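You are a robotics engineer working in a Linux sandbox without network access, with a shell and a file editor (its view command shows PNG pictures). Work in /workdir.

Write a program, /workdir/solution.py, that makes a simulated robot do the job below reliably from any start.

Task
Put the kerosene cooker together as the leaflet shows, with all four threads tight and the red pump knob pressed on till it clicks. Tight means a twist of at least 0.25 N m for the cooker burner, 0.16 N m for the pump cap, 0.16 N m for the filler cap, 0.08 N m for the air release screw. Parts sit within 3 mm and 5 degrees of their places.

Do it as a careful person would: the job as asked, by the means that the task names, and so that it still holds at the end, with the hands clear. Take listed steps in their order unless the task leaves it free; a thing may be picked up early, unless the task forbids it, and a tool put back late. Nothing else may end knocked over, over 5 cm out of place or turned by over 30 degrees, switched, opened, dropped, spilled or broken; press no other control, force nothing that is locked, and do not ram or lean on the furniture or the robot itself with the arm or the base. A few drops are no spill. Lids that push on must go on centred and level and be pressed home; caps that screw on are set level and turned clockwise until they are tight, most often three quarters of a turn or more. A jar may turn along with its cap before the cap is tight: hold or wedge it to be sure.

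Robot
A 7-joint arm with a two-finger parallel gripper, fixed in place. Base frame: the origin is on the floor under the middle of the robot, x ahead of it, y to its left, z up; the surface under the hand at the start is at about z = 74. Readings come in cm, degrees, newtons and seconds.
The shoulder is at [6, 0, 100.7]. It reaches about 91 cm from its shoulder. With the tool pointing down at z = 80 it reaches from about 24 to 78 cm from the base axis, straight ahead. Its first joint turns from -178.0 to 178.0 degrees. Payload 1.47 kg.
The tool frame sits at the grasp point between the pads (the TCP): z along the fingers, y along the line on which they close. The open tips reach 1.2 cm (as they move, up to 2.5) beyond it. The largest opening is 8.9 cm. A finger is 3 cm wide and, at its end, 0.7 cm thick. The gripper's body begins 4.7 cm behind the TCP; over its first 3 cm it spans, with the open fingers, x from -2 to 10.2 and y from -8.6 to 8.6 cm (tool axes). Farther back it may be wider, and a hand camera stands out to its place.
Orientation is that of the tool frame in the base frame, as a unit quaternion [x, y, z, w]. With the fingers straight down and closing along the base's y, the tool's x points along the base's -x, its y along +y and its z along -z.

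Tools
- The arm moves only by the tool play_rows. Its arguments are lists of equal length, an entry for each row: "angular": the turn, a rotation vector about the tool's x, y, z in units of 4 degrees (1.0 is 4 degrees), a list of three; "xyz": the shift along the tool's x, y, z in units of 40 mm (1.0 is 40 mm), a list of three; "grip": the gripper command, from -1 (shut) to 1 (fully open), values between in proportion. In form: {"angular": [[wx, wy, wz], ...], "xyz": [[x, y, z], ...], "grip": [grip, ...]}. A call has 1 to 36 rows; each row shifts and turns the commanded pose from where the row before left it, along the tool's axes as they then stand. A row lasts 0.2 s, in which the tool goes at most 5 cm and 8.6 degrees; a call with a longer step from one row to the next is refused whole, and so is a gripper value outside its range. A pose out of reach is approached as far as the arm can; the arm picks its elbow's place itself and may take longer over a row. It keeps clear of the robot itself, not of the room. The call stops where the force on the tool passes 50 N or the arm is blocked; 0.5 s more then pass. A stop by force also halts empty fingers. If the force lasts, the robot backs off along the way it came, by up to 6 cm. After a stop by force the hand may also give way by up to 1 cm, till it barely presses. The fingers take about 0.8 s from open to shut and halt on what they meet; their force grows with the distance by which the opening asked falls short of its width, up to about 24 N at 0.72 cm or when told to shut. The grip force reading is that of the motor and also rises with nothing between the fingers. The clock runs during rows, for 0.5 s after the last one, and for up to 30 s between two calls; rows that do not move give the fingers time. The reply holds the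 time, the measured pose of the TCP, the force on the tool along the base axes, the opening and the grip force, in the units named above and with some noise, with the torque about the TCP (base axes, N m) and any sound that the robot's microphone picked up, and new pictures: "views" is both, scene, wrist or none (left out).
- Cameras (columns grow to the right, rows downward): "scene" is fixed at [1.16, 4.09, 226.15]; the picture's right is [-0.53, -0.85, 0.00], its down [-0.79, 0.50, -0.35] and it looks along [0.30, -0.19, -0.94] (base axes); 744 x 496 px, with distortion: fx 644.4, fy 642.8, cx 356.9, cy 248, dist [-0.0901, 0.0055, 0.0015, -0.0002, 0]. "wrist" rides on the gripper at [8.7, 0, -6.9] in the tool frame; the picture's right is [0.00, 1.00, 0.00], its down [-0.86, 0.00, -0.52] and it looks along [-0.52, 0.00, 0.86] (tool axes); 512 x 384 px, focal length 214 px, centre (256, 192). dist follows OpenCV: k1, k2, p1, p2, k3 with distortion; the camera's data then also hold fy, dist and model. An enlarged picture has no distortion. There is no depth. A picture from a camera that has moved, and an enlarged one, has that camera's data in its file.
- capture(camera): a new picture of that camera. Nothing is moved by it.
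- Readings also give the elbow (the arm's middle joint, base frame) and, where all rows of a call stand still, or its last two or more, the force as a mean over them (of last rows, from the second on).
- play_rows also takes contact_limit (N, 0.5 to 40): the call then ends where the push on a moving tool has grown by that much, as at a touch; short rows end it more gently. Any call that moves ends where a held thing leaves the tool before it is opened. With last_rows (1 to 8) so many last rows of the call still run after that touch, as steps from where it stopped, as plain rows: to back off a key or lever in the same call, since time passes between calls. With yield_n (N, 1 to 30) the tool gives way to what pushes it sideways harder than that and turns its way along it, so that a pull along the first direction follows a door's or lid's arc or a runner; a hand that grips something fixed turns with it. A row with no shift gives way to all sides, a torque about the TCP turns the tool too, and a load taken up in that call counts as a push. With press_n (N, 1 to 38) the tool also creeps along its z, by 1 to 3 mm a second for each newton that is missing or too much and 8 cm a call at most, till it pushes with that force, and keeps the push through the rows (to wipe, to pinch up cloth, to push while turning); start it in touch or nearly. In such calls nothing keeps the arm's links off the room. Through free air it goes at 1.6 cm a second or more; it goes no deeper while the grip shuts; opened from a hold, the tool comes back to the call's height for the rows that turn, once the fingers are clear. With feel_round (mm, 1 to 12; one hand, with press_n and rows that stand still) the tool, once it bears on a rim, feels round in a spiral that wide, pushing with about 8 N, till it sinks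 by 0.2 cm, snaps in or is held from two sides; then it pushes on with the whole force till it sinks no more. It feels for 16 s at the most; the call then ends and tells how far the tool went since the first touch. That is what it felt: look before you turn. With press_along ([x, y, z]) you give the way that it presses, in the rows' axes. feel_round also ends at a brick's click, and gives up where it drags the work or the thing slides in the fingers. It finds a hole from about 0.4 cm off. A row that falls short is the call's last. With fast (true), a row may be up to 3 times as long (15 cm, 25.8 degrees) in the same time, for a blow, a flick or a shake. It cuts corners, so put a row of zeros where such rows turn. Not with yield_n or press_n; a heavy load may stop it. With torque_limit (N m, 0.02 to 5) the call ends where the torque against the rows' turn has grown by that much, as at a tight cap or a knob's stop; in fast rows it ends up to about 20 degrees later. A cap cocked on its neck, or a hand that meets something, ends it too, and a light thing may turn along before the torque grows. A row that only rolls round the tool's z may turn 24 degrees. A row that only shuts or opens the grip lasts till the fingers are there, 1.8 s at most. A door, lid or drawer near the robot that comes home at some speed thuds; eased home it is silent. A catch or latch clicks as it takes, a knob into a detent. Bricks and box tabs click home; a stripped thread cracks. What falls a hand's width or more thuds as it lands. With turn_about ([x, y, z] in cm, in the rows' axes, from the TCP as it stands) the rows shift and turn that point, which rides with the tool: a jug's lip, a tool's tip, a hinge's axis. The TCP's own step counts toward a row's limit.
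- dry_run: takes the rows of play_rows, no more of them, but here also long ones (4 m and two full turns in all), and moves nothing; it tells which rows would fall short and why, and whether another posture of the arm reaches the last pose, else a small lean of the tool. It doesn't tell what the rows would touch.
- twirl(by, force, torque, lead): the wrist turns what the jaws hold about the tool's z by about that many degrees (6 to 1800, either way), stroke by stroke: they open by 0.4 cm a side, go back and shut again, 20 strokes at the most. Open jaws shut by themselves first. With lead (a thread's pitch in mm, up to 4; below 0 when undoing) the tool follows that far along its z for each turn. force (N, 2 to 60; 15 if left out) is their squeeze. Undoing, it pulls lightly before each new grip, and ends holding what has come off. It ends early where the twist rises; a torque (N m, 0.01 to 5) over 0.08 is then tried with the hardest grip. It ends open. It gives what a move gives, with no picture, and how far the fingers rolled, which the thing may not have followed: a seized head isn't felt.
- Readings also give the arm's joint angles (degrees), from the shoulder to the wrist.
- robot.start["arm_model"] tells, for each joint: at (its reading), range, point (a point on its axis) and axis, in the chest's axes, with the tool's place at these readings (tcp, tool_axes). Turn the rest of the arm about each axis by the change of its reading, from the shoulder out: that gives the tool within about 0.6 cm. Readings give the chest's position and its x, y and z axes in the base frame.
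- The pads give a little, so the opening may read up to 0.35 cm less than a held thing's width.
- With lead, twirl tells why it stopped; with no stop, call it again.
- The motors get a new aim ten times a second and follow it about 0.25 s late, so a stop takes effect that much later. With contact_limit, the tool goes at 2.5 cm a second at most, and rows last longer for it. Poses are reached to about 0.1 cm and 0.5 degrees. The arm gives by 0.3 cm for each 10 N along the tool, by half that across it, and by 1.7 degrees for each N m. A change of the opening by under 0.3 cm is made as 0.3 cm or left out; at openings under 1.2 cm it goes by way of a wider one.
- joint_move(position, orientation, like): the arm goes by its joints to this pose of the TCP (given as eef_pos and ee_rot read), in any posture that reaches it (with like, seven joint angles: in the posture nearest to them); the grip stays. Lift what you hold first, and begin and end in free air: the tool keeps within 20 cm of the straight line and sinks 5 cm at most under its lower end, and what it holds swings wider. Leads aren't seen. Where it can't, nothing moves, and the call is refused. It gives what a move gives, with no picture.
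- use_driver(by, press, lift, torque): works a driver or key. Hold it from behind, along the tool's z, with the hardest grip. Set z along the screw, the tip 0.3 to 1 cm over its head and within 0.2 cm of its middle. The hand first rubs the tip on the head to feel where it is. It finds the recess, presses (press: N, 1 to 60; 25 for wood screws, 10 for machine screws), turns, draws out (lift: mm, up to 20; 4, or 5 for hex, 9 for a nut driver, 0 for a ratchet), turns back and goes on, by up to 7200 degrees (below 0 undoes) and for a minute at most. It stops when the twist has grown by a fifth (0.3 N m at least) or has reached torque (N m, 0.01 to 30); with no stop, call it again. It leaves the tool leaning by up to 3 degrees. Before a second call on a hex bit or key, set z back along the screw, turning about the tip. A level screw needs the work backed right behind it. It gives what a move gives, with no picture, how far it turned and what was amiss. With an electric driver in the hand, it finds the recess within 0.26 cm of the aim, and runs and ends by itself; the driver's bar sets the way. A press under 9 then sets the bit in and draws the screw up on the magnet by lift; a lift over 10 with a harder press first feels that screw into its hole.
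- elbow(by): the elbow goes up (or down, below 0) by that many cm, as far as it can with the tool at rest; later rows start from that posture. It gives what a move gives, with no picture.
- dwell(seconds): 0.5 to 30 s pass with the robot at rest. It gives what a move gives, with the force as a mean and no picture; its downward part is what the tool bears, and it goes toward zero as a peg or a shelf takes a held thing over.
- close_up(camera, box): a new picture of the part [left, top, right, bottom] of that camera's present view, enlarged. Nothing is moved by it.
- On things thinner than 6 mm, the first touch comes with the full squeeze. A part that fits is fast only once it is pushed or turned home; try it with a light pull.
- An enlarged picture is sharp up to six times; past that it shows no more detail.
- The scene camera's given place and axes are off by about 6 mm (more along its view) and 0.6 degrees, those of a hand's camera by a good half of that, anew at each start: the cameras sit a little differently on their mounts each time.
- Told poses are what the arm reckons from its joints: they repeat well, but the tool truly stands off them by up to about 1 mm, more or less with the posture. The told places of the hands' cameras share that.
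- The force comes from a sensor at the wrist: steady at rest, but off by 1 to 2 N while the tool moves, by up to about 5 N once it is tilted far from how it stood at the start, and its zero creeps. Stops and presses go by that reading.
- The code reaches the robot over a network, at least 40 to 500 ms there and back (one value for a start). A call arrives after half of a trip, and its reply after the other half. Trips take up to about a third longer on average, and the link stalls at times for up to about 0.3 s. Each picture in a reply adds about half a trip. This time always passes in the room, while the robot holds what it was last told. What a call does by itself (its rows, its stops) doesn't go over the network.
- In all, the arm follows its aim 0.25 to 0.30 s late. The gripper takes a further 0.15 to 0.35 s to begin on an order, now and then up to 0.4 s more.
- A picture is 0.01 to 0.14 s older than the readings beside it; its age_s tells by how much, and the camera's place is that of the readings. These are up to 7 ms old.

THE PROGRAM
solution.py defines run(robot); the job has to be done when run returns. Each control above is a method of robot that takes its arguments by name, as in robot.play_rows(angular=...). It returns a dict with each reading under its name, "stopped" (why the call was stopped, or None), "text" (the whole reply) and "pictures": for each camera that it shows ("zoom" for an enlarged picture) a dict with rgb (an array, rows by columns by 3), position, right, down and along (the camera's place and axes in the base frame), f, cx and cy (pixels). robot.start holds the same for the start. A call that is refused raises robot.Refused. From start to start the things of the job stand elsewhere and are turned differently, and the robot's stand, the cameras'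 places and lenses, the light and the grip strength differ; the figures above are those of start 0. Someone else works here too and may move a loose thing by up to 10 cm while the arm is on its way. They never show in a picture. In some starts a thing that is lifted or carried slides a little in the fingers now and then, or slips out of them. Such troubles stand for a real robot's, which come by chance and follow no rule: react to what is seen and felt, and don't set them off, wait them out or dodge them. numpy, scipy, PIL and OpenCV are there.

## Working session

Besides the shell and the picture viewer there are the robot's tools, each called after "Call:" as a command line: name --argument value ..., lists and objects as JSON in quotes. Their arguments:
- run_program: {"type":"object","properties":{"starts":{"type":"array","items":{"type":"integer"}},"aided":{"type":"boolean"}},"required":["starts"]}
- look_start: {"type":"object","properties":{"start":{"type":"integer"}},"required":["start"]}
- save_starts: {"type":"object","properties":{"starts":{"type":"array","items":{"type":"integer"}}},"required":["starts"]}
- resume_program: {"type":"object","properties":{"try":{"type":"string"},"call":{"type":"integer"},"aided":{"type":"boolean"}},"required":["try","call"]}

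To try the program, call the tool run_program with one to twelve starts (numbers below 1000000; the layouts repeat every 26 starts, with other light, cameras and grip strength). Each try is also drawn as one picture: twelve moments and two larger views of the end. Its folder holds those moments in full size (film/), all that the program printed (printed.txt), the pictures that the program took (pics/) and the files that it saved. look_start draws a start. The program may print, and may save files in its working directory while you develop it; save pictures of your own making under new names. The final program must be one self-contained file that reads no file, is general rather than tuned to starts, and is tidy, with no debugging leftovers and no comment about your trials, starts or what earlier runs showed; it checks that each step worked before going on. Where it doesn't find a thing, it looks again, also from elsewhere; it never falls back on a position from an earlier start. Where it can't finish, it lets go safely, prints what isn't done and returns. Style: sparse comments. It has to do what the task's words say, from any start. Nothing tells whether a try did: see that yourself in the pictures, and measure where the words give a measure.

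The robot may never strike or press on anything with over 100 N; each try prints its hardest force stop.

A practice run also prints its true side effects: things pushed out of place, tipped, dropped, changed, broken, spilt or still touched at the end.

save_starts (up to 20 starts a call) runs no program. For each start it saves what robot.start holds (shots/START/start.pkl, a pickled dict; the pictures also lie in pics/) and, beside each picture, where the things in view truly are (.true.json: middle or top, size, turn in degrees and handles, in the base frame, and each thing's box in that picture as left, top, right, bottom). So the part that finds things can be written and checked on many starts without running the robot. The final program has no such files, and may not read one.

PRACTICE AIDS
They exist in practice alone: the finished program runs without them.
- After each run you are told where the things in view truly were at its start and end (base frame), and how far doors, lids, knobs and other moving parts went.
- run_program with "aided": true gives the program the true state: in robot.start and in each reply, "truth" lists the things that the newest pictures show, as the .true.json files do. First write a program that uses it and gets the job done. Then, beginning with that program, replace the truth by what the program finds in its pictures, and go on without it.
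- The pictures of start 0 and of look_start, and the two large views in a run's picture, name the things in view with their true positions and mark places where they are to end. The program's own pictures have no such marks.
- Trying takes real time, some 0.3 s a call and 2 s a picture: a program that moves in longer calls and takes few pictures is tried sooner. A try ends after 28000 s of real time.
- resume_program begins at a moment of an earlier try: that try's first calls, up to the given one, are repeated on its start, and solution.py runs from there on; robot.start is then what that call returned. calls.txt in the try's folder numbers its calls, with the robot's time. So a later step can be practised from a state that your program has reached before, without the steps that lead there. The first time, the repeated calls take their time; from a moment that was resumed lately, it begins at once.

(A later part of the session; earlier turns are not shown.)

```bash
cd /workdir && cat src/a_geometry.py src/b_things.py src/c_pictures.py
```

```text
"""Puts the kerosene cooker together in the order of its leaflet. Units: cm, degrees, N."""
import contextlib
import itertools
import re

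import cv2
import numpy as np
from scipy import ndimage
from scipy.optimize import least_squares
from scipy.spatial.transform import Rotation

TABLE = 74.0
UP = np.array([0.0, 0.0, 1.0])


class Trouble(Exception):
    """A step did not work out."""


class Lost(Trouble):
    """A thing is not where it was."""

    def __init__(self, name):
        super().__init__(f'the {name} is not where it was')
        self.name = name


# ---------------------------------------------------------------- geometry

def turn(axis, degrees):
    c, s = np.cos(np.radians(degrees)), np.sin(np.radians(degrees))
    i, j = {'x': (1, 2), 'y': (2, 0), 'z': (0, 1)}[axis]
    R = np.eye(3)
    R[i, i], R[i, j], R[j, i], R[j, j] = c, -s, s, c
    return R


def pose(position=(0, 0, 0), R=None):
    T = np.eye(4)
    T[:3, 3] = position
    if R is not None:
        T[:3, :3] = R
    return T


def twist(x):
    """The pose of a shift x[:3] and a rotation vector x[3:]."""
    return pose(x[:3], cv2.Rodrigues(np.radians(np.asarray(x[3:6], float)))[0])


def inverse(T):
    return pose(-T[:3, :3].T @ T[:3, 3], T[:3, :3].T)


def apply(T, points):
    return np.asarray(points, float) @ T[:3, :3].T + T[:3, 3]


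def raised(T, height):
    return pose(height * UP) @ T


def standing(x, y, yaw=0.0):
    return pose([x, y, TABLE], turn('z', yaw))


def heading(vector):
    return np.degrees(np.arctan2(vector[1], vector[0]))


def wrap(degrees):
    return (degrees + 180) % 360 - 180


def unit(vector):
    return vector / np.maximum(np.linalg.norm(vector, axis=-1, keepdims=True), 1e-9)


def tilt(T):
    return np.degrees(np.arccos(np.clip(T[2, 2], -1, 1)))


def apart(A, B):
    return np.linalg.norm(A[:2, 3] - B[:2, 3])


def hand_axes(yaw, lean=0.0):
    """Fingers down, the camera's side towards yaw and lifted by lean."""
    return turn('z', yaw) @ turn('x', 180) @ turn('y', lean)


def hand_angles(T):
    yaw = heading(T[:3, 1]) + 90
    z = turn('z', -yaw) @ T[:3, 2]
    return yaw, np.degrees(np.arctan2(z[0], -z[2]))


def circle(radius, z, x=0.0, y=0.0):
    t = np.linspace(0, 2 * np.pi, int(np.clip(30 * radius, 24, 60)), endpoint=False)
    return np.c_[x + radius * np.cos(t), y + radius * np.sin(t), z + 0 * t, -np.sin(t), np.cos(t), 0 * t]


def lines(corners, gap=0.15, closed=False):
    corners = np.array(corners, float)
    samples = []
    for a, b in zip(corners, np.roll(corners, -1, 0) if closed else corners[1:]):
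        n = max(1, int(np.linalg.norm(b - a) / gap))
        samples += [np.r_[a + (b - a) * (i + 0.5) / n, unit(b - a)] for i in range(n)]
    return np.array(samples)


def polygon(radius, z, sides, first):
    return lines([turn('z', first + 360 * i / sides) @ [radius, 0, z] for i in range(sides)], closed=True)


def tube(outer, low, high, inner=-1e3):
    return pose([0, 0, -(low + high) / 2]), 'tube', (inner, outer, (high - low) / 2)


def box(low, high):
    low, high = np.array(low, float), np.array(high, float)
    return pose(-(low + high) / 2), 'box', np.abs(high - low) / 2


class Shape:
    """Sharp edges and round flanks to match with pictures, and solids that hide or obstruct."""

    def __init__(self, edges=(), solids=(), flanks=()):
        self.edges = np.vstack([np.zeros((0, 6)), *edges])
        self.solids = list(solids)
        self.flanks = [f if len(f) == 4 else (np.eye(4), *f) for f in flanks]

    def __add__(self, other):
        return Shape([self.edges, other.edges], self.solids + other.solids, self.flanks + other.flanks)

    def at(self, T):
        edges = np.c_[apply(T, self.edges[:, :3]), self.edges[:, 3:] @ T[:3, :3].T]
        return Shape([edges], [(S @ inverse(T), kind, size) for S, kind, size in self.solids],
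                     [(T @ F, *size) for F, *size in self.flanks])

    def distance(self, points):
        nearest = np.full(np.shape(points)[:-1], np.inf)
        for S, kind, size in self.solids:
            q = apply(S, points)
            if kind == 'box':
                d = np.abs(q) - size
            else:
                r = np.hypot(q[..., 0], q[..., 1])
                d = np.stack([np.maximum(size[0] - r, r - size[1]), np.abs(q[..., 2]) - size[2]], -1)
            nearest = np.minimum(nearest, np.linalg.norm(np.maximum(d, 0), axis=-1) + np.minimum(d.max(-1), 0))
        return nearest

    def hides(self, points, eye, near_eye=False):
        """Whether it stands in the line of sight, close to the points or close to the eye."""
        steps = np.r_[0.12, 0.22, 0.35, np.arange(0.5, 3, 0.18), np.arange(3, 16, 0.22 if near_eye else 0.45)][None]
        if near_eye:
            steps = np.maximum(steps, np.linalg.norm(eye - points, axis=1)[:, None] - 20 + steps)
        return (self.distance(points[:, None] + unit(eye - points)[:, None] * steps[..., None]) < -0.025).any(1)

    def outline(self, eye):
        """Points and tangents of the edges that face the eye."""
        edges = [self.edges]
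        for F, radius, low, high in self.flanks:
            e = apply(inverse(F), eye)
            spread = np.degrees(np.arccos(min(1, radius / np.hypot(e[0], e[1]))))
            for side in (-spread, spread):
                R = turn('z', heading(e) + side)
                edges.append(lines(apply(F, [R @ [radius, 0, low], R @ [radius, 0, high]]),
                                   max(0.12, (high - low) / 25)))
        edges = np.vstack(edges)
        return edges[~self.hides(edges[:, :3], eye)]


def revolved(circles, tubes, flanks=()):
    return Shape([circle(*c) for c in circles], [tube(*t) for t in tubes], flanks)


def fourfold(shape):
    return sum((shape.at(pose(R=turn('z', a))) for a in (90, 180, 270)), shape)


def finger_tip(opening):
    """How far the tips stand beyond the TCP: they swing on links 5.5 cm long."""
    return np.sqrt(5.5 ** 2 - (opening / 2 - 0.9) ** 2) - 3.0


def gripper(opening):
    tip, y = finger_tip(opening), opening / 2
    solids = [box([-2.2, -5.2, -16], [2.2, 5.2, -4.5])]
    for s in (-1, 1):
        solids += [box([-1.6, s * (y - 0.03), tip - 4], [1.6, s * (y + 1.0), tip + 0.1]),
                   box([-1.7, s * (y + 0.3), tip - 5], [1.7, s * (y + 1.8), tip - 2]),
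                   box([-1.7, s * min(y, max(1.2, y - 1)), -9], [1.7, s * (y + 4.4), tip - 4.2])]
    return Shape(solids=solids)


def hand_balls(opening):
    """Balls (x, y, z, radius) that wrap the hand, in the tool's frame."""
    tip, y = finger_tip(opening), opening / 2
    balls = [(9.5, 0, -8.1, 2.3), (7, 0, -10.8, 1.2), (5, 0, -13, 1.5),
             (0, 0, -17, 4.3), (0, 0, -21, 4.8), (0, 0, -25, 5)]
    balls += [(-4.3, b, z, 1.6) for b in (-1.6, 0, 1.6) for z in (-9.4, -11.5, -13.5)]
    balls += [(0, b, z, r) for b in (-2.9, 0, 2.9) for z, r in ((-6.8, 2.3), (-10, 2.8), (-13.5, 3.4))]
    for s in (-1, 1):
        balls += [(x, s * (y + r), tip - back, r) for x in (-1.15, -0.4, 0.4, 1.15)
                  for back, r in ((0.35, 0.37), (1.1, 0.42), (2, 0.5), (3, 0.6))]
        balls += [(x, s * (y + 0.9), tip - 4.5, 1.2) for x in (-0.6, 0.6)]
        balls += [(0, s * (y + 1.8), tip - 6.3, 1.6), (0, s * (3.6 + 0.8 * y), -7.3, 1.6)]
    return np.array(balls, float)


# ---------------------------------------------------------------- the things, each with its foot at the origin

CUP = revolved([(2.69, 1.4), (2.49, 1.4), (0.54, 0.28)], [(2.69, 0, 1.4, 2.49), (2.69, 0, 0.28, 0.54)],
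               [(2.7, 0.2, 1.3)])
BURNER = revolved([(0.6, 5.68), (2.9, 4.3), (2.05, 5.8), (2.26, 5.8)],
                  [(2.3, 4.3, 5.8, 2.0), (2.9, 4, 4.3), (0.6, 4.3, 5.68), (1.28, 0, 1.6), (1.1, 2.2, 4)])
WHOLE_BURNER = BURNER + revolved([(1.28, 0), (0.6, 0), (1.28, 1.6), (2.9, 4)], [], [(1.28, 0.1, 1.5), (2.28, 4.5, 5.6)])
INNER_CAP = revolved([(1.0, 2.5), (1.2, 2.3)], [(1.2, 0, 2.3), (1.0, 0, 2.5)], [(1.2, 0.2, 2.2)])
OUTER_CAP = revolved([(1.7, 3.17), (1.9, 2.97)], [(1.9, 0, 2.97), (1.7, 0, 3.17)], [(1.9, 0.2, 2.9)])
WIND_RING = revolved([(2.78, 2.6), (2.38, 2.6)], [(2.78, 0, 2.6, 2.38)], [(2.78, 0.2, 2.5)])
FILLER_CAP = revolved([(1.4, 1.6), (1.6, 1.4)], [(1.6, 0, 1.4), (1.4, 0, 1.6)])
PUMP_CAP = revolved([(0.41, 1.45), (1.56, 1.45)], [(1.56, 0, 1.45, 0.41)])
KNOB = revolved([(1.1, 1.9), (1.3, 1.7), (1.3, 0.05)], [(1.3, 0, 1.7), (1.1, 0, 1.9)], [(1.3, 0.2, 1.6)])
LEG = revolved([(0.2, 14.1), (0.6, 12.8), (0.6, 0.15)], [(0.6, 0, 12.8), (0.4, 12.8, 13.7)],
               [(0.6, 0.5, 12.6), (0.4, 12.9, 13.6)])
SPIGOT = revolved([(0.2, 14.1), (0.6, 12.8)], [(0.6, 0, 12.8), (0.4, 12.8, 13.7)], [(0.4, 12.9, 13.6)])
PLUNGER = revolved([(0.22, 9.8), (0.85, 3.05)], [(0.85, 0, 3.05), (0.34, 3, 9.6)], [(0.34, 3.6, 9.5)])
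WHOLE_PLUNGER = Shape([circle(0.85, 3.05), circle(0.85, 1.5), circle(0.5, 0)], PLUNGER.solids,
                      [(0.85, 0.2, 2.9), (0.33, 3.2, 9.5)])

PAN_SUPPORT = fourfold(Shape(
    [circle(0.46, 1.4, 7.5, 7.5), circle(1.08, 1.4, 7.5, 7.5)]
    + [lines([(x, s * 0.6, 1.4), (x, s * 6.2, 1.4)], 0.5) for x in (7.1, 7.9) for s in (-1, 1)]
    + [lines([(7.9, -0.25, 2), (3.4, -0.25, 2), (3.4, 0.25, 2), (7.9, 0.25, 2)], 0.4)],
    [box([7.1, -7.5, 0], [7.9, 7.5, 1.42]), box([3.4, -0.25, 0.6], [7.9, 0.25, 2])]
) + revolved([], [(1.08, 0, 1.4, 0.46)]).at(pose([7.5, 7.5, 0])))

WING = [(0.82, 1.15), (1.43, 1.64), (1.48, 1.79), (1.48, 2.23), (1.38, 2.48), (1.13, 2.58)]
AIR_SCREW = Shape(
    [circle(0.82, 0), circle(0.42, 0), circle(0.82, 1.1)]
    + [lines([(x, y, z) for x, z in WING] + [(-x, y, z) for x, z in WING[::-1]], 0.1) for y in (-0.25, 0.25)],
    [tube(0.82, 0, 1.1), box([-1.43, -0.25, 1.65], [1.43, 0.25, 2.4]), box([-1.1, -0.25, 1.38], [1.1, 0.25, 2.55]),
     box([-0.8, -0.25, 1], [0.8, 0.25, 2])], [(0.82, 0.05, 1.05)])

LEGS = [f'leg {i + 1}' for i in range(4)]
LEG_HOLES = (-8.0, -2.667, 2.667, 8.0)
HOLDER = Shape([lines([(-10.5, -3, 3.6), (10.5, -3, 3.6), (10.5, 3, 3.6), (-10.5, 3, 3.6)], 0.5, True)],
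               [box([-10.5, -3, 0], [10.5, 3, 3.6])])
BLOCK = Shape([lines([(-2.8, -2.8, 4), (2.8, -2.8, 4), (2.8, 2.8, 4), (-2.8, 2.8, 4)], 0.3, True), circle(0.95, 4)],
              [box([-2.8, -2.8, 0], [2.8, 2.8, 3.75])])
LEAFLET = Shape([lines([(0, -21, 20), (0, -21, 0.3), (0, 21, 0.3), (0, 21, 20)], 0.8)],
                [box([0, -21, 0], [0.5, 21, 29.7])]).at(pose(R=turn('y', 30))) \
    + Shape(solids=[box([0, -21, 0], [18, 21, 1]), box([7, -21, 0], [16, 21, 12])])

# The body's origin is under the burner's stud; x runs to the tank, y to the pump's end of it.
SOCKETS = [(-7.5, -7.5), (-7.5, 7.5), (7.5, -7.5), (7.5, 7.5)]
VALVE, FILLER, PUMP = (17.2, -6.63), (17.2, -0.43), (17.2, 5.97)
STUD = Shape([circle(0.39, 6.87), polygon(1.3, 5.2, 6, 30)], [tube(0.45, 5.2, 6.8), tube(1.12, 0, 5.2)])
SOCKET = revolved([(1.05, 5.13), (0.82, 5.13)], [(1.05, 0, 5.13)])
VALVE_STUD = revolved([(0.2, 12.2)], [(0.25, 11, 12.15), (0.65, 10, 11)], [(0.25, 11.3, 12.1)])
FILLER_NECK = revolved([(1.0, 12.1)], [(1.0, 10, 12.1)])
PUMP_NECK = revolved([(1.2, 12.2), (1.04, 12.2)], [(1.2, 10, 12.2, 1.04)])
FRAME = Shape(solids=[tube(5.1, -9.7, 9.7)]).at(pose([17.2, 0, 5.5], turn('x', 90))) \
    + fourfold(Shape(solids=[box([7.2, -7.5, 0], [7.8, 7.5, 2.6])])) \
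    + Shape(solids=[box([0, -0.4, 2.5], [13, 0.4, 4]), box([-0.9, -7.5, 0], [0.9, 7.5, 1]),
                    box([7.5, -8.5, 0], [22, -6.3, 1]), box([7.5, 6.3, 0], [22, 8.5, 1])])
FITTINGS = [(STUD, (0, 0, 6)), (VALVE_STUD, (*VALVE, 12)), (FILLER_NECK, (*FILLER, 12)), (PUMP_NECK, (*PUMP, 12))] \
    + [(SOCKET, (*s, 5)) for s in SOCKETS]
BODY = sum((shape.at(pose([x, y, 0])) for shape, (x, y, _) in FITTINGS), FRAME)


# ---------------------------------------------------------------- pictures

CLEAR, FAINT = 0.38, 0.25  # shares of a shape's edges that a picture bears out


class Picture:
    """A pinhole picture. mount corrects the told camera; hand is what of the robot may be in the way."""

    def __init__(self, data, mount=np.zeros(6), hand=Shape()):
        self.rgb, self.f = data['rgb'], data['f']
        self.centre = np.array([data['cx'], data['cy']]) - 0.5
        axes = np.array([data['right'], data['down'], data['along']]).T
        self.told = pose(data['position'], Rotation.from_matrix(axes).as_matrix())
        self.camera = self.told @ twist(mount)
        self.hand = hand
        self.tone = np.sqrt(self.rgb.astype(np.float32) + 4)
        self.fields = {}

    @property
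    def eye(self):
        return self.camera[:3, 3]

    def project(self, points):
        q = (points - self.eye) @ self.camera[:3, :3]
        return self.f * q[..., :2] / np.maximum(q[..., 2:], 0.1) + self.centre

    def scale(self, point):
        """Pixels to a centimetre at that point."""
        return self.f / np.linalg.norm(point - self.eye)

    def frames(self, points, margin=3):
        uv = self.project(points)
        return ((uv >= margin) & (uv <= np.array(self.rgb.shape[1::-1]) - 1 - margin)).all(-1)

    def outline(self, shape, T, others=Shape()):
        """The shape's edge samples, in its own frame, that this picture shows."""
        edges = shape.outline(apply(inverse(T), self.eye))
        edges = edges[self.frames(apply(T, edges[:, :3]))]
        points = apply(T, edges[:, :3])
        return edges[~(self.hand.hides(points, self.eye, True) | others.hides(points, self.eye))]

    def normals(self, points, tangents):
        t = unit(self.project(points + 0.01 * tangents) - self.project(points))
        return np.stack([t[..., 1], -t[..., 0]], -1)

    def field(self, shrink):
        """Edge directions as doubled angles, of length near 1 on any clear edge."""
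        if shrink not in self.fields:
            small = cv2.resize(self.tone, None, fx=1 / shrink, fy=1 / shrink, interpolation=cv2.INTER_AREA)
            small = cv2.GaussianBlur(small, (0, 0), 0.9 if shrink == 1 else 0.6)
            gx, gy = cv2.Sobel(small, -1, 1, 0) / 8, cv2.Sobel(small, -1, 0, 1) / 8
            power = (gx * gx + gy * gy).sum(2)
            power += max(0.1 ** 2, 3 * np.percentile(power, 40)) + 0.15 * cv2.dilate(power, np.ones((3, 3)))
            self.fields[shrink] = np.dstack([(gx * gx - gy * gy).sum(2) / power, 2 * (gx * gy).sum(2) / power])
        return self.fields[shrink]

    def agreement(self, points, tangents, shifts, grain):
        """For each shift of the samples, the sum of how well they run along edges."""
        shrink = int(2 ** np.clip(np.round(np.log2(grain * self.scale(points.mean(0)))), 0, 4))
        n = self.normals(points, tangents)
        wanted = np.c_[n[:, 0] ** 2 - n[:, 1] ** 2, 2 * n[:, 0] * n[:, 1]].astype(np.float32)
        R = self.camera[:3, :3]
        q = ((points - self.eye) @ R).astype(np.float32) + (shifts @ R).astype(np.float32)[:, None]
        uv = q[..., :2] * (np.float32(self.f / shrink) / q[..., 2:])
        uv += ((self.centre + 0.5) / shrink - 0.5).astype(np.float32)
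        return np.einsum('mnk,nk->m', cv2.remap(self.field(shrink), uv, None, cv2.INTER_LINEAR), wanted)

    def edges_near(self, points, tangents, reach):
        """The strongest edge across each sample: its pixel, the normal there, and a weight."""
        scale = self.scale(points.mean(0))
        reach = max(1.5, reach * scale)
        uv, n = self.project(points), self.normals(points, tangents)
        offsets = np.arange(-reach - 1.5, reach + 1.6, 0.5)
        across = (uv[:, None] + offsets[:, None] * n[:, None]).astype(np.float32)
        smooth = cv2.GaussianBlur(self.tone, (0, 0), max(0.8, 0.012 * scale))
        profile = cv2.remap(smooth, across, None, cv2.INTER_LINEAR, borderMode=cv2.BORDER_REPLICATE)
        slope = np.linalg.norm(profile[:, 2:] - profile[:, :-2], axis=2)
        a, b, c, offsets = slope[:, :-2], slope[:, 1:-1], slope[:, 2:], offsets[2:-2]
        peaks = np.where((b > a) & (b >= c), b * np.exp(-(offsets / reach) ** 2), 0)
        best = np.arange(len(uv)), peaks.argmax(1)
        found = offsets[best[1]] + 0.25 * (a[best] - c[best]) / np.minimum(a[best] - 2 * b[best] + c[best], -1e-6)
        return uv + found[:, None] * n, n / scale, np.clip(peaks[best] / 0.25 - 0.2, 0, 1)

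    def shaft_end(self, T):
        """For a grey shaft that runs along T's z and ends near its origin: where it ends, and the width of its last
        centimetre as a share of the shaft's. None if there is no such end."""
        x, z = np.meshgrid(np.arange(-1, 1.01, 0.05), np.arange(-3.5, 2, 0.05))
        uv = self.project(apply(T, np.dstack([x, 0 * x, z]))).astype(np.float32)
        strip = np.log(cv2.remap(cv2.GaussianBlur(self.tone, (0, 0), 1.5), uv, None, cv2.INTER_LINEAR, None, 1))
        grey = strip[..., 2] - strip[..., 0]
        grey -= np.median(grey[:, [0, -1]])
        width = 0.05 * (grey > max(0.5 * np.percentile(grey[:30], 85), 0.03)).sum(1)
        end = 30 + np.argmax(width[30:] < 0.3)
        if end > 45 and 0.5 < (shaft := width[end - 45:end - 30].mean()) < 1.4:
            return z[end - 1, 0], width[end - 20:end - 5].mean() / shaft
        return None


class Match:
    """Fits a shape to pictures. It may shift and turn by span, along and about the axes of pivot; each cm and
    degree of that takes cost off its score."""

    def __init__(self, pictures, shape, T, span, pivot=None, others=Shape(), cost=np.zeros(6)):
        self.pictures, self.shape, self.others, self.cost = pictures, shape, others, np.array(cost)
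        self.pivot = pose(T[:3, 3]) if pivot is None else pivot
        self.rest = inverse(self.pivot) @ T
        self.span = np.array(span, float)
        self.x = np.zeros(6)
        self.score = 0.0

    def placed(self, x):
        return self.pivot @ twist(x) @ self.rest

    @property
    def pose(self):
        return self.placed(self.x)

    @property
    def clear(self):
        """Whether the pictures bear it out; less is asked of a fit right where it was expected."""
        return self.score > (FAINT if np.hypot(*self.x[:2]) < 0.25 else CLEAR)

    @property
    def count(self):
        return sum(len(edges) for _, edges in self.sights(self.x))

    def sights(self, x):
        sights = [(p, p.outline(self.shape, self.placed(x), self.others)) for p in self.pictures]
        return [(p, edges) for p, edges in sights if len(edges) >= 8]

    def rate(self, sights, x, shifts, grain):
        T = self.placed(x)
        total = np.zeros(len(shifts))
        for p, edges in sights:
            total += p.agreement(apply(T, edges[:, :3]), edges[:, 3:] @ T[:3, :3].T,
                                 shifts @ self.pivot[:3, :3].T, grain)
        price = np.abs(x[:3] + shifts) @ self.cost[:3] + np.abs(x[3:]) @ self.cost[3:]
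        return total / max(20, sum(len(edges) for _, edges in sights)) - price

    def search(self, grain=0.04, fine=0.03):
        """Coarse to fine over the whole span, following up the few best places."""
        lever = np.sqrt((apply(self.rest, self.shape.edges[:, :3]) ** 2).sum(1).mean())
        steps = np.r_[1, 1, 1, np.full(3, np.degrees(1 / lever))]
        while np.prod(2 * np.ceil(self.span / steps / grain) + 1) > 40000:
            grain *= 1.2
        starts, counts = [self.x], np.ceil(self.span / steps / grain)
        while True:
            axes = [np.arange(-n, n + 1) * s * grain for n, s in zip(counts, steps)]
            shifts = np.array(list(itertools.product(*axes[:3])))
            found = []
            for start in starts:
                sights, seen_at = self.sights(start), start
                for angles in itertools.product(*axes[3:]):
                    x = start + np.r_[0, 0, 0, angles]
                    if np.abs(x - seen_at).max() > 20:
                        sights, seen_at = self.sights(x), x
                    scores = np.concatenate([self.rate(sights, x, part, grain)
                                             for part in np.array_split(shifts, 1 + len(shifts) // 4000)])
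                    found += [(scores[i], x + np.r_[shifts[i], 0, 0, 0]) for i in np.argsort(-scores)[:40]]
            found.sort(key=lambda f: -f[0])
            starts = []
            for _, x in found[:400]:
                if len(starts) < 6 and all(np.abs((x - s) / steps).max() > 2.1 * grain for s in starts):
                    starts.append(x)
            if grain <= fine:
                self.score, self.x = found[0]
                return self
            grain, counts = grain / 2, np.where(self.span > 0, [2, 2, 2, 1, 1, 1], 0)

    def refine(self, mount=None, reaches=(0.08, 0.05, 0.035)):
        """Least squares on the edges; with mount, the camera's seat is fitted too and returned."""
        free = self.span > 0
        count = free.sum()

        def spread(v):
            x = self.x.copy()
            x[free] = v[:count]
            if mount is not None:
                for p in self.pictures:
                    p.camera = p.told @ twist(v[count:])
            return x

        v = np.r_[self.x[free], [] if mount is None else mount]
        loose = np.r_[self.span[free], [] if mount is None else np.ones(6)]
        for reach in reaches:
            T = self.pose
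            pairs = [(p, e[:, :3], *p.edges_near(apply(T, e[:, :3]), e[:, 3:] @ T[:3, :3].T, reach))
                     for p, e in self.sights(self.x)]

            def misfit(v):
                T = self.placed(spread(v))
                return np.concatenate([((p.project(apply(T, e)) - uv) * n).sum(1) * w for p, e, uv, n, w in pairs]
                                      + [0.02 * v / loose])

            v = least_squares(misfit, v, loss='cauchy', f_scale=0.4 * reach, x_scale=loose, max_nfev=15).x
            self.x = spread(v)
        self.score = self.rate(self.sights(self.x), self.x, np.zeros((1, 3)), 0.03)[0]
        return self if mount is None else v[count:]


def locate(pictures, shape, T, span, **options):
    return Match(pictures, shape, T, span, **options).search().refine()


def calibrate(pictures, body):
    """The hand camera's true seat and the body's pose, from close-ups of the body's fittings."""
    pairs = []
    for p, (shape, spot) in pictures:
        match = Match([p], shape, body @ pose([spot[0], spot[1], 0]), [2.2, 2.2, 0, 0, 0, 0]).search()
        if match.score > 0.4:
            pairs.append((p, spot, p.project(apply(match.pose, [0, 0, spot[2]]))))

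    def misfit(v):
        T = body @ twist([v[0], v[1], 0, 0, 0, v[2]])
        errors = []
        for p, spot, uv in pairs:
            p.camera = p.told @ twist(v[3:])
            errors += list((p.project(apply(T, spot)) - uv) / p.scale(apply(T, spot)))
        return np.r_[errors, 0.05 * v[3:]]

    v = least_squares(misfit, np.zeros(9), loss='soft_l1', f_scale=0.1).x
    v = least_squares(misfit, v, loss='cauchy', f_scale=0.05).x
    good = np.hypot(*misfit(v)[:-6].reshape(-1, 2).T) < 0.2
    if good.sum() < 8:
        raise Trouble('the fittings of the body were not made out')
    match = Match([p for (p, _, _), ok in zip(pairs, good) if ok], BODY, body @ twist([v[0], v[1], 0, 0, 0, v[2]]),
                  [1, 1, 0, 0, 0, 3])
    mount = match.refine(v[3:], (0.12, 0.08, 0.05, 0.035))
    return mount, match.pose
```

```bash
cd /workdir && cat src/d_survey.py src/e_arm.py
```

```text
# ---------------------------------------------------------------- finding things on the table

CELL = 0.4
CELLS = np.dstack(np.meshgrid(np.arange(-50, 115, CELL), np.arange(-110, 110, CELL), indexing='ij'))


def cell(point):
    return tuple(np.clip(np.round((point[:2] - CELLS[0, 0]) / CELL).astype(int), 0, np.array(CELLS.shape[:2]) - 1))


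class Looks:
    """How a thing shows from above: a patch of colour at some height, about the point centre."""

    shaft = None

    def __init__(self, shape, colour, height, patch, size, symmetry=1, centre=(0, 0), rest=np.eye(4), spin=0):
        self.shape, self.colour, self.height, self.patch, self.size = shape, colour, height, patch, size
        self.symmetry, self.spin, self.step = symmetry, spin, min(15, 60 / size)
        self.inland = 3 if colour == 'paper' else -size / 2
        self.rest, self.offset = rest, pose([-centre[0], -centre[1], 0]) @ rest
        self.span = [1 + size / 10, 1 + size / 10, 0, 0, 0, 1.5 * self.step if symmetry > 1 else spin]


def slab(x, y):
    return Shape(solids=[box([-x, -y, -1], [x, y, 1])]), np.hypot(x, y)


def disc(radius):
    return Shape(solids=[tube(radius, -1, 1)]), radius


class Survey:
    """Overview pictures, sorted by colour and laid flat on the table."""

    def __init__(self, table=None):
        self.views, self.table = [], table

    def add(self, picture):
        r, g, b = np.moveaxis(np.log(cv2.GaussianBlur(picture.rgb.astype(np.float32), (0, 0), 1.3) + 3), 2, 0)
        tint = np.dstack([r - g, g - b, (r + g) / 2])
        if self.table is None:
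            self.table = self.warmest_plain(tint[::4, ::4].reshape(-1, 3))
        red, yellow, light = np.moveaxis(tint - self.table, 2, 0)
        masks = {'bare': (np.abs(red) < 0.08) & (np.abs(yellow) < 0.08) & (light > -0.7),
                 'green': red < -0.35, 'red': (red > 0.3) & (yellow < -0.1), 'brass': (yellow > 0.3) & (red > -0.2),
                 'wood': (red > 0.13) & (red < 0.65) & (np.abs(yellow - 0.15) < 0.25),
                 'paper': (np.abs(red) < 0.2) & (yellow < -0.08) & (light > -0.45)}
        masks['steel'] = ~masks['bare'] & (np.abs(red) < 0.3) & (yellow < 0.15) & ((yellow < -0.06) | (light < -0.6))
        masks['shiny'] = masks['steel'] & (yellow < -0.06) & (light > -0.8)
        u, v = np.meshgrid(np.arange(8, r.shape[1], 16), np.arange(8, r.shape[0], 16))
        rays = unit(np.dstack([u - picture.centre[0], v - picture.centre[1], picture.f + 0 * u]))
        hidden = picture.hand.hides(apply(picture.camera, 20 * rays.reshape(-1, 3)), picture.eye).reshape(u.shape)
        masks['any'] = cv2.resize(np.uint8(~hidden), r.shape[::-1], interpolation=cv2.INTER_NEAREST) > 0
        masks = {name: np.uint8(255) * (mask & masks['any']) for name, mask in masks.items()}
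        thin = cv2.morphologyEx(cv2.medianBlur(masks['shiny'], 5), cv2.MORPH_TOPHAT, np.ones((45, 45)))
        masks['shiny'] = cv2.GaussianBlur(thin, (0, 0), 4)
        self.views.append((picture, masks))

    @staticmethod
    def warmest_plain(tints):
        warmth = tints[:, 0] + tints[:, 1]
        level = np.percentile(warmth, 91)
        for _ in range(5):
            tint = np.median(tints[np.abs(warmth - level) < 0.07], 0)
            level = tint[0] + tint[1]
        return tint

    def share(self, colour, height=0.0, points=CELLS):
        """For points at that height, the share of the views in which they have the colour."""
        points = np.dstack([points, np.full(points.shape[:2], TABLE + height)])
        count, seen = np.zeros((2, *points.shape[:2]), np.float32)
        for picture, masks in self.views:
            uv = picture.project(points).astype(np.float32)
            count += cv2.remap(masks[colour], uv, None, cv2.INTER_LINEAR)
            seen += cv2.remap(masks['any'], uv, None, cv2.INTER_LINEAR)
        return count / np.maximum(seen, 255)

    def table_top(self):
        """For each cell, how far it lies within the table's edge."""
        labels, _ = ndimage.label(ndimage.binary_opening(self.share('bare') > 0.6, iterations=3))
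        top = np.zeros(labels.shape, np.uint8)
        if labels.any():
            wide = np.flatnonzero(np.bincount(labels.ravel())[1:] > 150 / CELL ** 2) + 1
            corners = np.argwhere(np.isin(labels, wide) if len(wide) else labels)[:, ::-1]
            cv2.fillConvexPoly(top, cv2.convexHull(np.int32(corners)), 1)
        return CELL * (ndimage.distance_transform_edt(top) - ndimage.distance_transform_edt(1 - top))

    def candidates(self, looks, free, count):
        """The likeliest poses of a patch of that colour and outline with bare table round it."""
        inside, around = self.share(looks.colour, looks.height), self.share('bare', looks.height)
        span = np.arange(-int(looks.size / CELL) - 6, int(looks.size / CELL) + 7) * CELL
        offsets = np.dstack([*np.meshgrid(span, span, indexing='ij'), np.zeros((len(span),) * 2)])
        found = []
        for yaw in np.arange(0, looks.symmetry, looks.step):
            gap = looks.patch.distance(offsets @ turn('z', yaw))
            core, band = np.float32(gap < 0.05), np.float32((gap > 0.7) & (gap < 2))
            fill = cv2.filter2D(inside, -1, core / core.sum())
            fit = fill * (1 + cv2.filter2D(around - inside, -1, band / band.sum())) * free
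            peaks = np.argwhere((fit == cv2.dilate(fit, np.ones((9, 9)))) & (fit > 0.25))
            found += [(fit[i, j], standing(*CELLS[i, j], yaw)) for i, j in peaks]
        best = []
        for fit, T in sorted(found, key=lambda f: -f[0]):
            if len(best) < count and all(apart(T, B) > 2.5 or T[:3, 0] @ B[:3, 0] < 0.9 for _, B in best):
                best.append((fit, T))
        return best

    def streaks(self):
        """Long and thin shiny patches: each with its picture and the pixels of its two ends."""
        for picture, masks in self.views:
            for contour in cv2.findContours(np.uint8(masks['shiny'] > 110), cv2.RETR_LIST, cv2.CHAIN_APPROX_SIMPLE)[0]:
                middle, (a, b), angle = cv2.minAreaRect(contour)
                if max(a, b) > 4 * max(min(a, b), 8):
                    yield picture, middle + np.outer([-0.5, 0.5], turn('z', angle + 90 * (b > a))[:2, 0] * max(a, b))

    def rods(self, shaft, others, inland):
        """Scores and poses of a part with that shiny shaft. Its ends are at the heights where the views agree: on the
        table, or propped up by other things."""
        low, high = shaft
        heights = np.array([h for h in itertools.product(np.arange(0.7, 11, 0.2), repeat=2) if min(h) < 6])
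        along = np.linspace(-0.075, 1.075, 24)
        for picture, ends in self.streaks():
            rays = np.c_[ends - picture.centre, [picture.f] * 2] @ picture.camera[:3, :3].T
            tips = picture.eye + rays * ((TABLE + heights - picture.eye[2]) / rays[:, 2])[..., None]
            points = tips[:, :1] + (tips[:, 1:] - tips[:, :1]) * along[:, None]
            length = np.linalg.norm(tips[:, 1] - tips[:, 0], axis=1) / (high - low)
            scores = self.share('shiny', points[..., 2] - TABLE, points[..., :2]) @ np.sign(along * (1 - along)) / 20
            scores -= np.maximum(3 * (length - 1.1), 0.6 * (1 - length).clip(0)) + 0.01 * heights.mean(1)
            scores[np.ptp(heights, axis=1) > 0.66 * length * (high - low)] = 0
            ranked = np.argsort(-scores)[:200]
            whole = np.linspace(-low, high, 24)[:, None] / (high - low)
            props = others.distance(tips[ranked, :1] + (tips[ranked, 1:] - tips[ranked, :1]) * whole).min(1) < 1.2
            best = max([0, *ranked[props]], key=lambda i: scores[i] - 0.03 * (i > 0))
            middle, z = tips[best].mean(0) - 0.15 * UP, unit(tips[best, 1] - tips[best, 0])
            if scores[best] > 0.4 and inland[cell(middle)] > 0 and np.mean(others.distance(points[best]) < 0.4) < 0.3 \
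                    and others.hides(points[best], picture.eye).mean() < 0.5:
                x = unit(np.cross(UP, z))
                yield scores[best], pose(middle - z * (low + high) / 2, np.c_[x, np.cross(z, x), z])

    def patches(self, looks, load, others, free, count):
        """Scores and poses of the candidates whose edges fit."""
        for fit, T in self.candidates(looks, free, count):
            near = sorted([p for p, _ in self.views if p.frames(T[:3, 3])], key=lambda p: apart(p.camera, T))
            match = Match(near[:3], looks.shape + load, T @ looks.offset, looks.span, T, others).search(0.14, 0.04)
            if match.score > 0.27 and match.count > 0.25 * len(looks.shape.edges):
                yield match.score * min(1, np.sqrt(match.count / 100)) + 0.1 * fit, match.pose

    def find(self, loads, others, catalogue, last):
        """Poses of the named things, each with the shape that it carries, away from the others and rather near
        their last places: the best fits first, and no two at one place."""
        def likely(name, points):
            return np.maximum(1 - np.linalg.norm(points - last[name][:2, 3], axis=-1) / 40, 0.5) if name in last else 1

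        coarse = np.dstack([CELLS[::2, ::2], np.full(CELLS[::2, ::2].shape[:2], TABLE + 0.5)])
        free = cv2.resize(np.float32(others.distance(coarse) > 0.6), CELLS.shape[1::-1])
        fits, inland, count = [], self.table_top(), 4 + max(2, len(loads))
        for name, load in loads.items():
            for looks in catalogue[name]:
                if looks.shaft:
                    seen = [(score * likely(name, T[:2, 3]), T) for score, T in self.rods(looks.shaft, others, inland)]
                else:
                    seen = self.patches(looks, load, others, likely(name, CELLS) * free * (inland > looks.inland), count)
                fits += [(score, name, T) for score, T in seen]
        found = {}
        for _, name, T in sorted(fits, key=lambda f: -f[0]):
            if name not in found and all(apart(T, other) > 2.3 for other in found.values()):
                found[name] = T
        return found

# ---------------------------------------------------------------- the arm

CAMERA = pose([8.675, 0, -6.995], np.array([[0, 1, 0], [-0.8558, 0, -0.5173], [-0.5173, 0, 0.8558]]).T)
WIDEST = 8.89
FOREARM = 6.5


def between(A, B, step=4.0, angle=8.0):
    """Evenly spaced poses from A (left out) to B."""
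    shift, spin = B[:3, 3] - A[:3, 3], Rotation.from_matrix(A[:3, :3].T @ B[:3, :3]).as_rotvec(degrees=True)
    n = int(max(1, np.ceil(np.linalg.norm(shift) / step), np.ceil(np.linalg.norm(spin) / angle)))
    return [pose(shift * i / n) @ A @ twist(np.r_[0, 0, 0, spin * i / n]) for i in range(1, n + 1)]


class Arm:
    def __init__(self, robot):
        self.robot, self.state = robot, robot.start
        self.grip, self.resting = 1.0, False
        self.mount = np.zeros(6)
        self.lens = robot.start['pictures']['wrist']
        model = robot.start['arm_model']
        chest = pose(robot.start['chest position'], np.array(robot.start['chest axes']).T)
        self.zero, self.limits = np.array(model['at']), np.array(model['range'])
        self.pivots, self.axes = apply(chest, model['point']), unit(np.array(model['axis']) @ chest[:3, :3].T)
        self.tool = chest @ pose(model['tcp'], np.array(model['tool_axes']).T)
        self.shoulder = self.pivots[1]

    @property
    def pose(self):
        return pose(self.state['eef_pos'], Rotation.from_quat(self.state['ee_rot']).as_matrix())

    @property
    def opening(self):
        return self.state['opening']

    def polar(self, T):
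        """Bearing, distance and height of the tool, its yaw from the bearing, and its lean."""
        out = T[:3, 3] - self.shoulder
        yaw, lean = hand_angles(T)
        return np.array([heading(out), np.hypot(out[0], out[1]), T[2, 3], wrap(yaw - heading(out)), lean])

    def present(self):
        """polar() of the tool now, its yaw counted the way that the last joint is wound."""
        now = self.polar(self.pose)
        now[3] = wrap(now[3] + self.state['joint angles'][6]) - self.state['joint angles'][6]
        return now

    def from_polar(self, bearing, distance, height, yaw, lean):
        x, y, _ = self.shoulder + turn('z', bearing) @ [distance, 0, 0]
        return pose([x, y, height], hand_axes(bearing + yaw, lean))

    def wrist(self, T):
        """The way from the shoulder to the last joint but one, which stands beside the tool's axis."""
        out = T[:3, 3] - 24.67 * T[:3, 2] - self.shoulder
        return out - 7.6 * unit(out - (out @ T[:3, 2]) * T[:3, 2])

    def slack(self, T):
        """By how much the pose lies within the arm's reach."""
        out = self.wrist(T)
        return min(64.9 - np.linalg.norm(out), np.linalg.norm(out) - 18, np.hypot(out[0], out[1]) - 11)

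    def drawn_in(self, polar):
        """from_polar(), brought as much nearer to the shoulder as the arm's reach demands."""
        while self.slack(self.from_polar(*polar)) < 0.4 and polar[1] > 45:
            polar = polar - [0, 0.2, 0, 0, 0]
        return self.from_polar(*polar)

    def forearm(self, T):
        """Centres of balls of FOREARM's radius that wrap the wrist and the forearm."""
        out = self.wrist(T)
        return self.shoulder + np.array([out - s * (unit(out) - 0.25 * UP) for s in (0, 7, 14)])

    def links(self, joints):
        """The tool's pose, and each joint's point and axis."""
        T, points, axes = np.eye(4), [], []
        for point, axis, angle in zip(self.pivots, self.axes, joints - self.zero):
            points.append(apply(T, point))
            axes.append(T[:3, :3] @ axis)
            T = T @ pose(point) @ twist(np.r_[0, 0, 0, axis * angle]) @ pose(-point)
        return T @ self.tool, np.array(points), np.array(axes)

    def posture(self, T):
        """Joint angles for the pose with the elbow up, or None."""
        bearing, _, _, yaw, _ = self.polar(T)
        joints = np.array([bearing, 17, 0, 86, 0, 69, -yaw])
        for i in range(50):
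            now, points, axes = self.links(joints)
            error = np.r_[T[:3, 3] - now[:3, 3], 20 * cv2.Rodrigues(T[:3, :3] @ now[:3, :3].T)[0].ravel()]
            if i >= 12 and np.linalg.norm(error) < 0.02:
                return joints
            J = np.vstack([np.cross(axes, now[:3, 3] - points).T, 20 * axes.T])
            upright = np.array([0, 0, 1, 0, 0.25, 0, 0]) * (i < 12)
            step = np.linalg.solve(J.T @ J + np.diag(upright + 0.5), J.T @ error - upright * np.radians(joints))
            joints = joints + np.degrees(step) * min(1, 0.35 / (np.abs(step).max() + 1e-9))
            joints = np.clip(joints, self.limits[:, 0] + 4, self.limits[:, 1] - 4)
        return None

    def call(self, name, **arguments):
        self.state = getattr(self.robot, name)(**arguments)
        self.resting = name == 'dwell'
        return self.state

    def rest(self):
        if not self.resting:
            self.call('dwell', seconds=0.5)

    def follow(self, poses, **options):
        """Plays the poses as rows; returns why it stopped, or None."""
        for first in range(0, len(poses), 36):
            path = [poses[first - 1] if first else self.pose] + poses[first:first + 36]
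            steps = [inverse(A) @ B for A, B in zip(path, path[1:])]
            reply = self.call(
                'play_rows', xyz=[(s[:3, 3] / 4).tolist() for s in steps], grip=[self.grip] * len(steps),
                angular=[(Rotation.from_matrix(s[:3, :3]).as_rotvec(degrees=True) / 4).tolist() for s in steps],
                **options)
            if reply['stopped']:
                return reply['stopped'].split(';')[0]
            if not self.is_at(path[-1], 1.5):
                return 'fell short'
        return None

    def is_at(self, goal, within):
        error = inverse(goal) @ self.pose
        return np.linalg.norm(error[:3, 3]) < within and np.abs(error[:3, :3] - np.eye(3)).max() < within / 10

    def move(self, goal, step, **options):
        return self.follow(between(self.pose, goal, step), **options)

    def rise(self, height, step=2.0):
        """Goes straight up, or as nearly so as the arm reaches."""
        now, n = self.polar(self.pose), int(np.ceil(height / step))
        return self.follow([self.drawn_in(now + [0, 0, height * (i + 1) / n, 0, 0]) for i in range(n)])

    def edge_to(self, goal):
        """Goes there slowly, ready to stop at a touch."""
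        stop = self.move(goal, 0.5, contact_limit=8)
        if stop:
            raise Trouble(f'something is in the way ({stop})')

    def sink_to(self, height, force):
        """Goes down to that height, or until it touches something."""
        return self.move(raised(self.pose, height - self.pose[2, 3]), 0.15, contact_limit=force)

    def settle(self, goal, point=(0, 0, 0), within=0.06):
        """Nudges the tool until the point that rides with it is right over its goal: the joints stick."""
        for _ in range(4):
            self.rest()
            error = apply(goal, point) - apply(self.pose, point)
            if np.hypot(error[0], error[1]) < within:
                return
            self.move(pose(error * [0.7, 0.7, 0]) @ self.pose, 1.0)

    def open(self, width):
        self.grip = float(np.clip(2 * width / WIDEST - 1, -1, 1))
        self.call('play_rows', angular=[[0, 0, 0]], xyz=[[0, 0, 0]], grip=[self.grip])

    def roll(self, degrees, step, lead=0.0, **options):
        """Turns about the tool's z, clockwise from above, and sinks by lead."""
        n = int(np.ceil(abs(degrees) / step))
        return self.call('play_rows', angular=[[0, 0, degrees / n / 4]] * n, xyz=[[0, 0, lead / n / 4]] * n,
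                         grip=[self.grip] * n, **options)['stopped']

    def press(self, force, rows=10, **options):
        """Pushes straight down with that force."""
        return self.call('play_rows', angular=[[0, 0, 0]] * rows, xyz=[[0, 0, 0]] * rows, grip=[self.grip] * rows,
                         press_n=force, press_along=(-self.pose[2, :3]).tolist(), **options)

    def straighten(self):
        """Brings the elbow back up if it has wandered."""
        joints = self.posture(self.pose)
        if joints is not None and np.abs(joints - self.state['joint angles']).max() > 25:
            with contextlib.suppress(self.robot.Refused):
                if self.pose[2, 3] > TABLE + 30:
                    self.call('joint_move', position=self.state['eef_pos'], orientation=self.state['ee_rot'],
                              like=joints.tolist())
                else:
                    self.call('elbow', by=20)

    def snap(self, *rows):
        """One picture, pieced together from rows of equal close-ups."""
        self.rest()
        tiles = [[self.robot.close_up(camera='wrist', box=[float(b) for b in window])['pictures']['zoom']
                  for window in row] for row in rows]
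        data = dict(tiles[0][0], rgb=np.vstack([np.hstack([tile['rgb'] for tile in row]) for row in tiles]))
        tool = np.array([data['right'], data['down'], data['along']]).T @ CAMERA[:3, :3].T
        data['position'] = self.pose[:3, 3] + tool @ CAMERA[:3, 3]
        return Picture(data, self.mount, gripper(self.opening).at(self.pose))

    def overview(self):
        return self.snap(*[[(x, y, x + 160, y + 120) for x in (96, 256)] for y in (0, 120, 240)])

    def look(self, points, margin):
        """A close-up round the points, or None if they are out of view."""
        q = apply(inverse(self.pose @ CAMERA @ twist(self.mount)), np.reshape(points, (-1, 3)))
        if q[:, 2].min() < 2:
            return None
        size = np.array(self.lens['rgb'].shape[1::-1])
        uv = self.lens['f'] * q[:, :2] / q[:, 2:] + [self.lens['cx'], self.lens['cy']]
        pad = (self.lens['f'] * margin * np.linalg.norm(q, axis=1) / q[:, 2] ** 2)[:, None]
        low, high = np.clip((uv - pad).min(0), 0, size), np.clip((uv + pad).max(0), 0, size)
        if not ((uv.mean(0) > 0) & (uv.mean(0) < size)).all():
            return None
        half = size / 2 * np.clip(((high - low) / size).max(), 1 / 6, 1)
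        middle = np.clip((low + high) / 2, half, size - half)
        return self.snap([np.clip(np.r_[middle - half, middle + half], 0, np.r_[size, size])])
```

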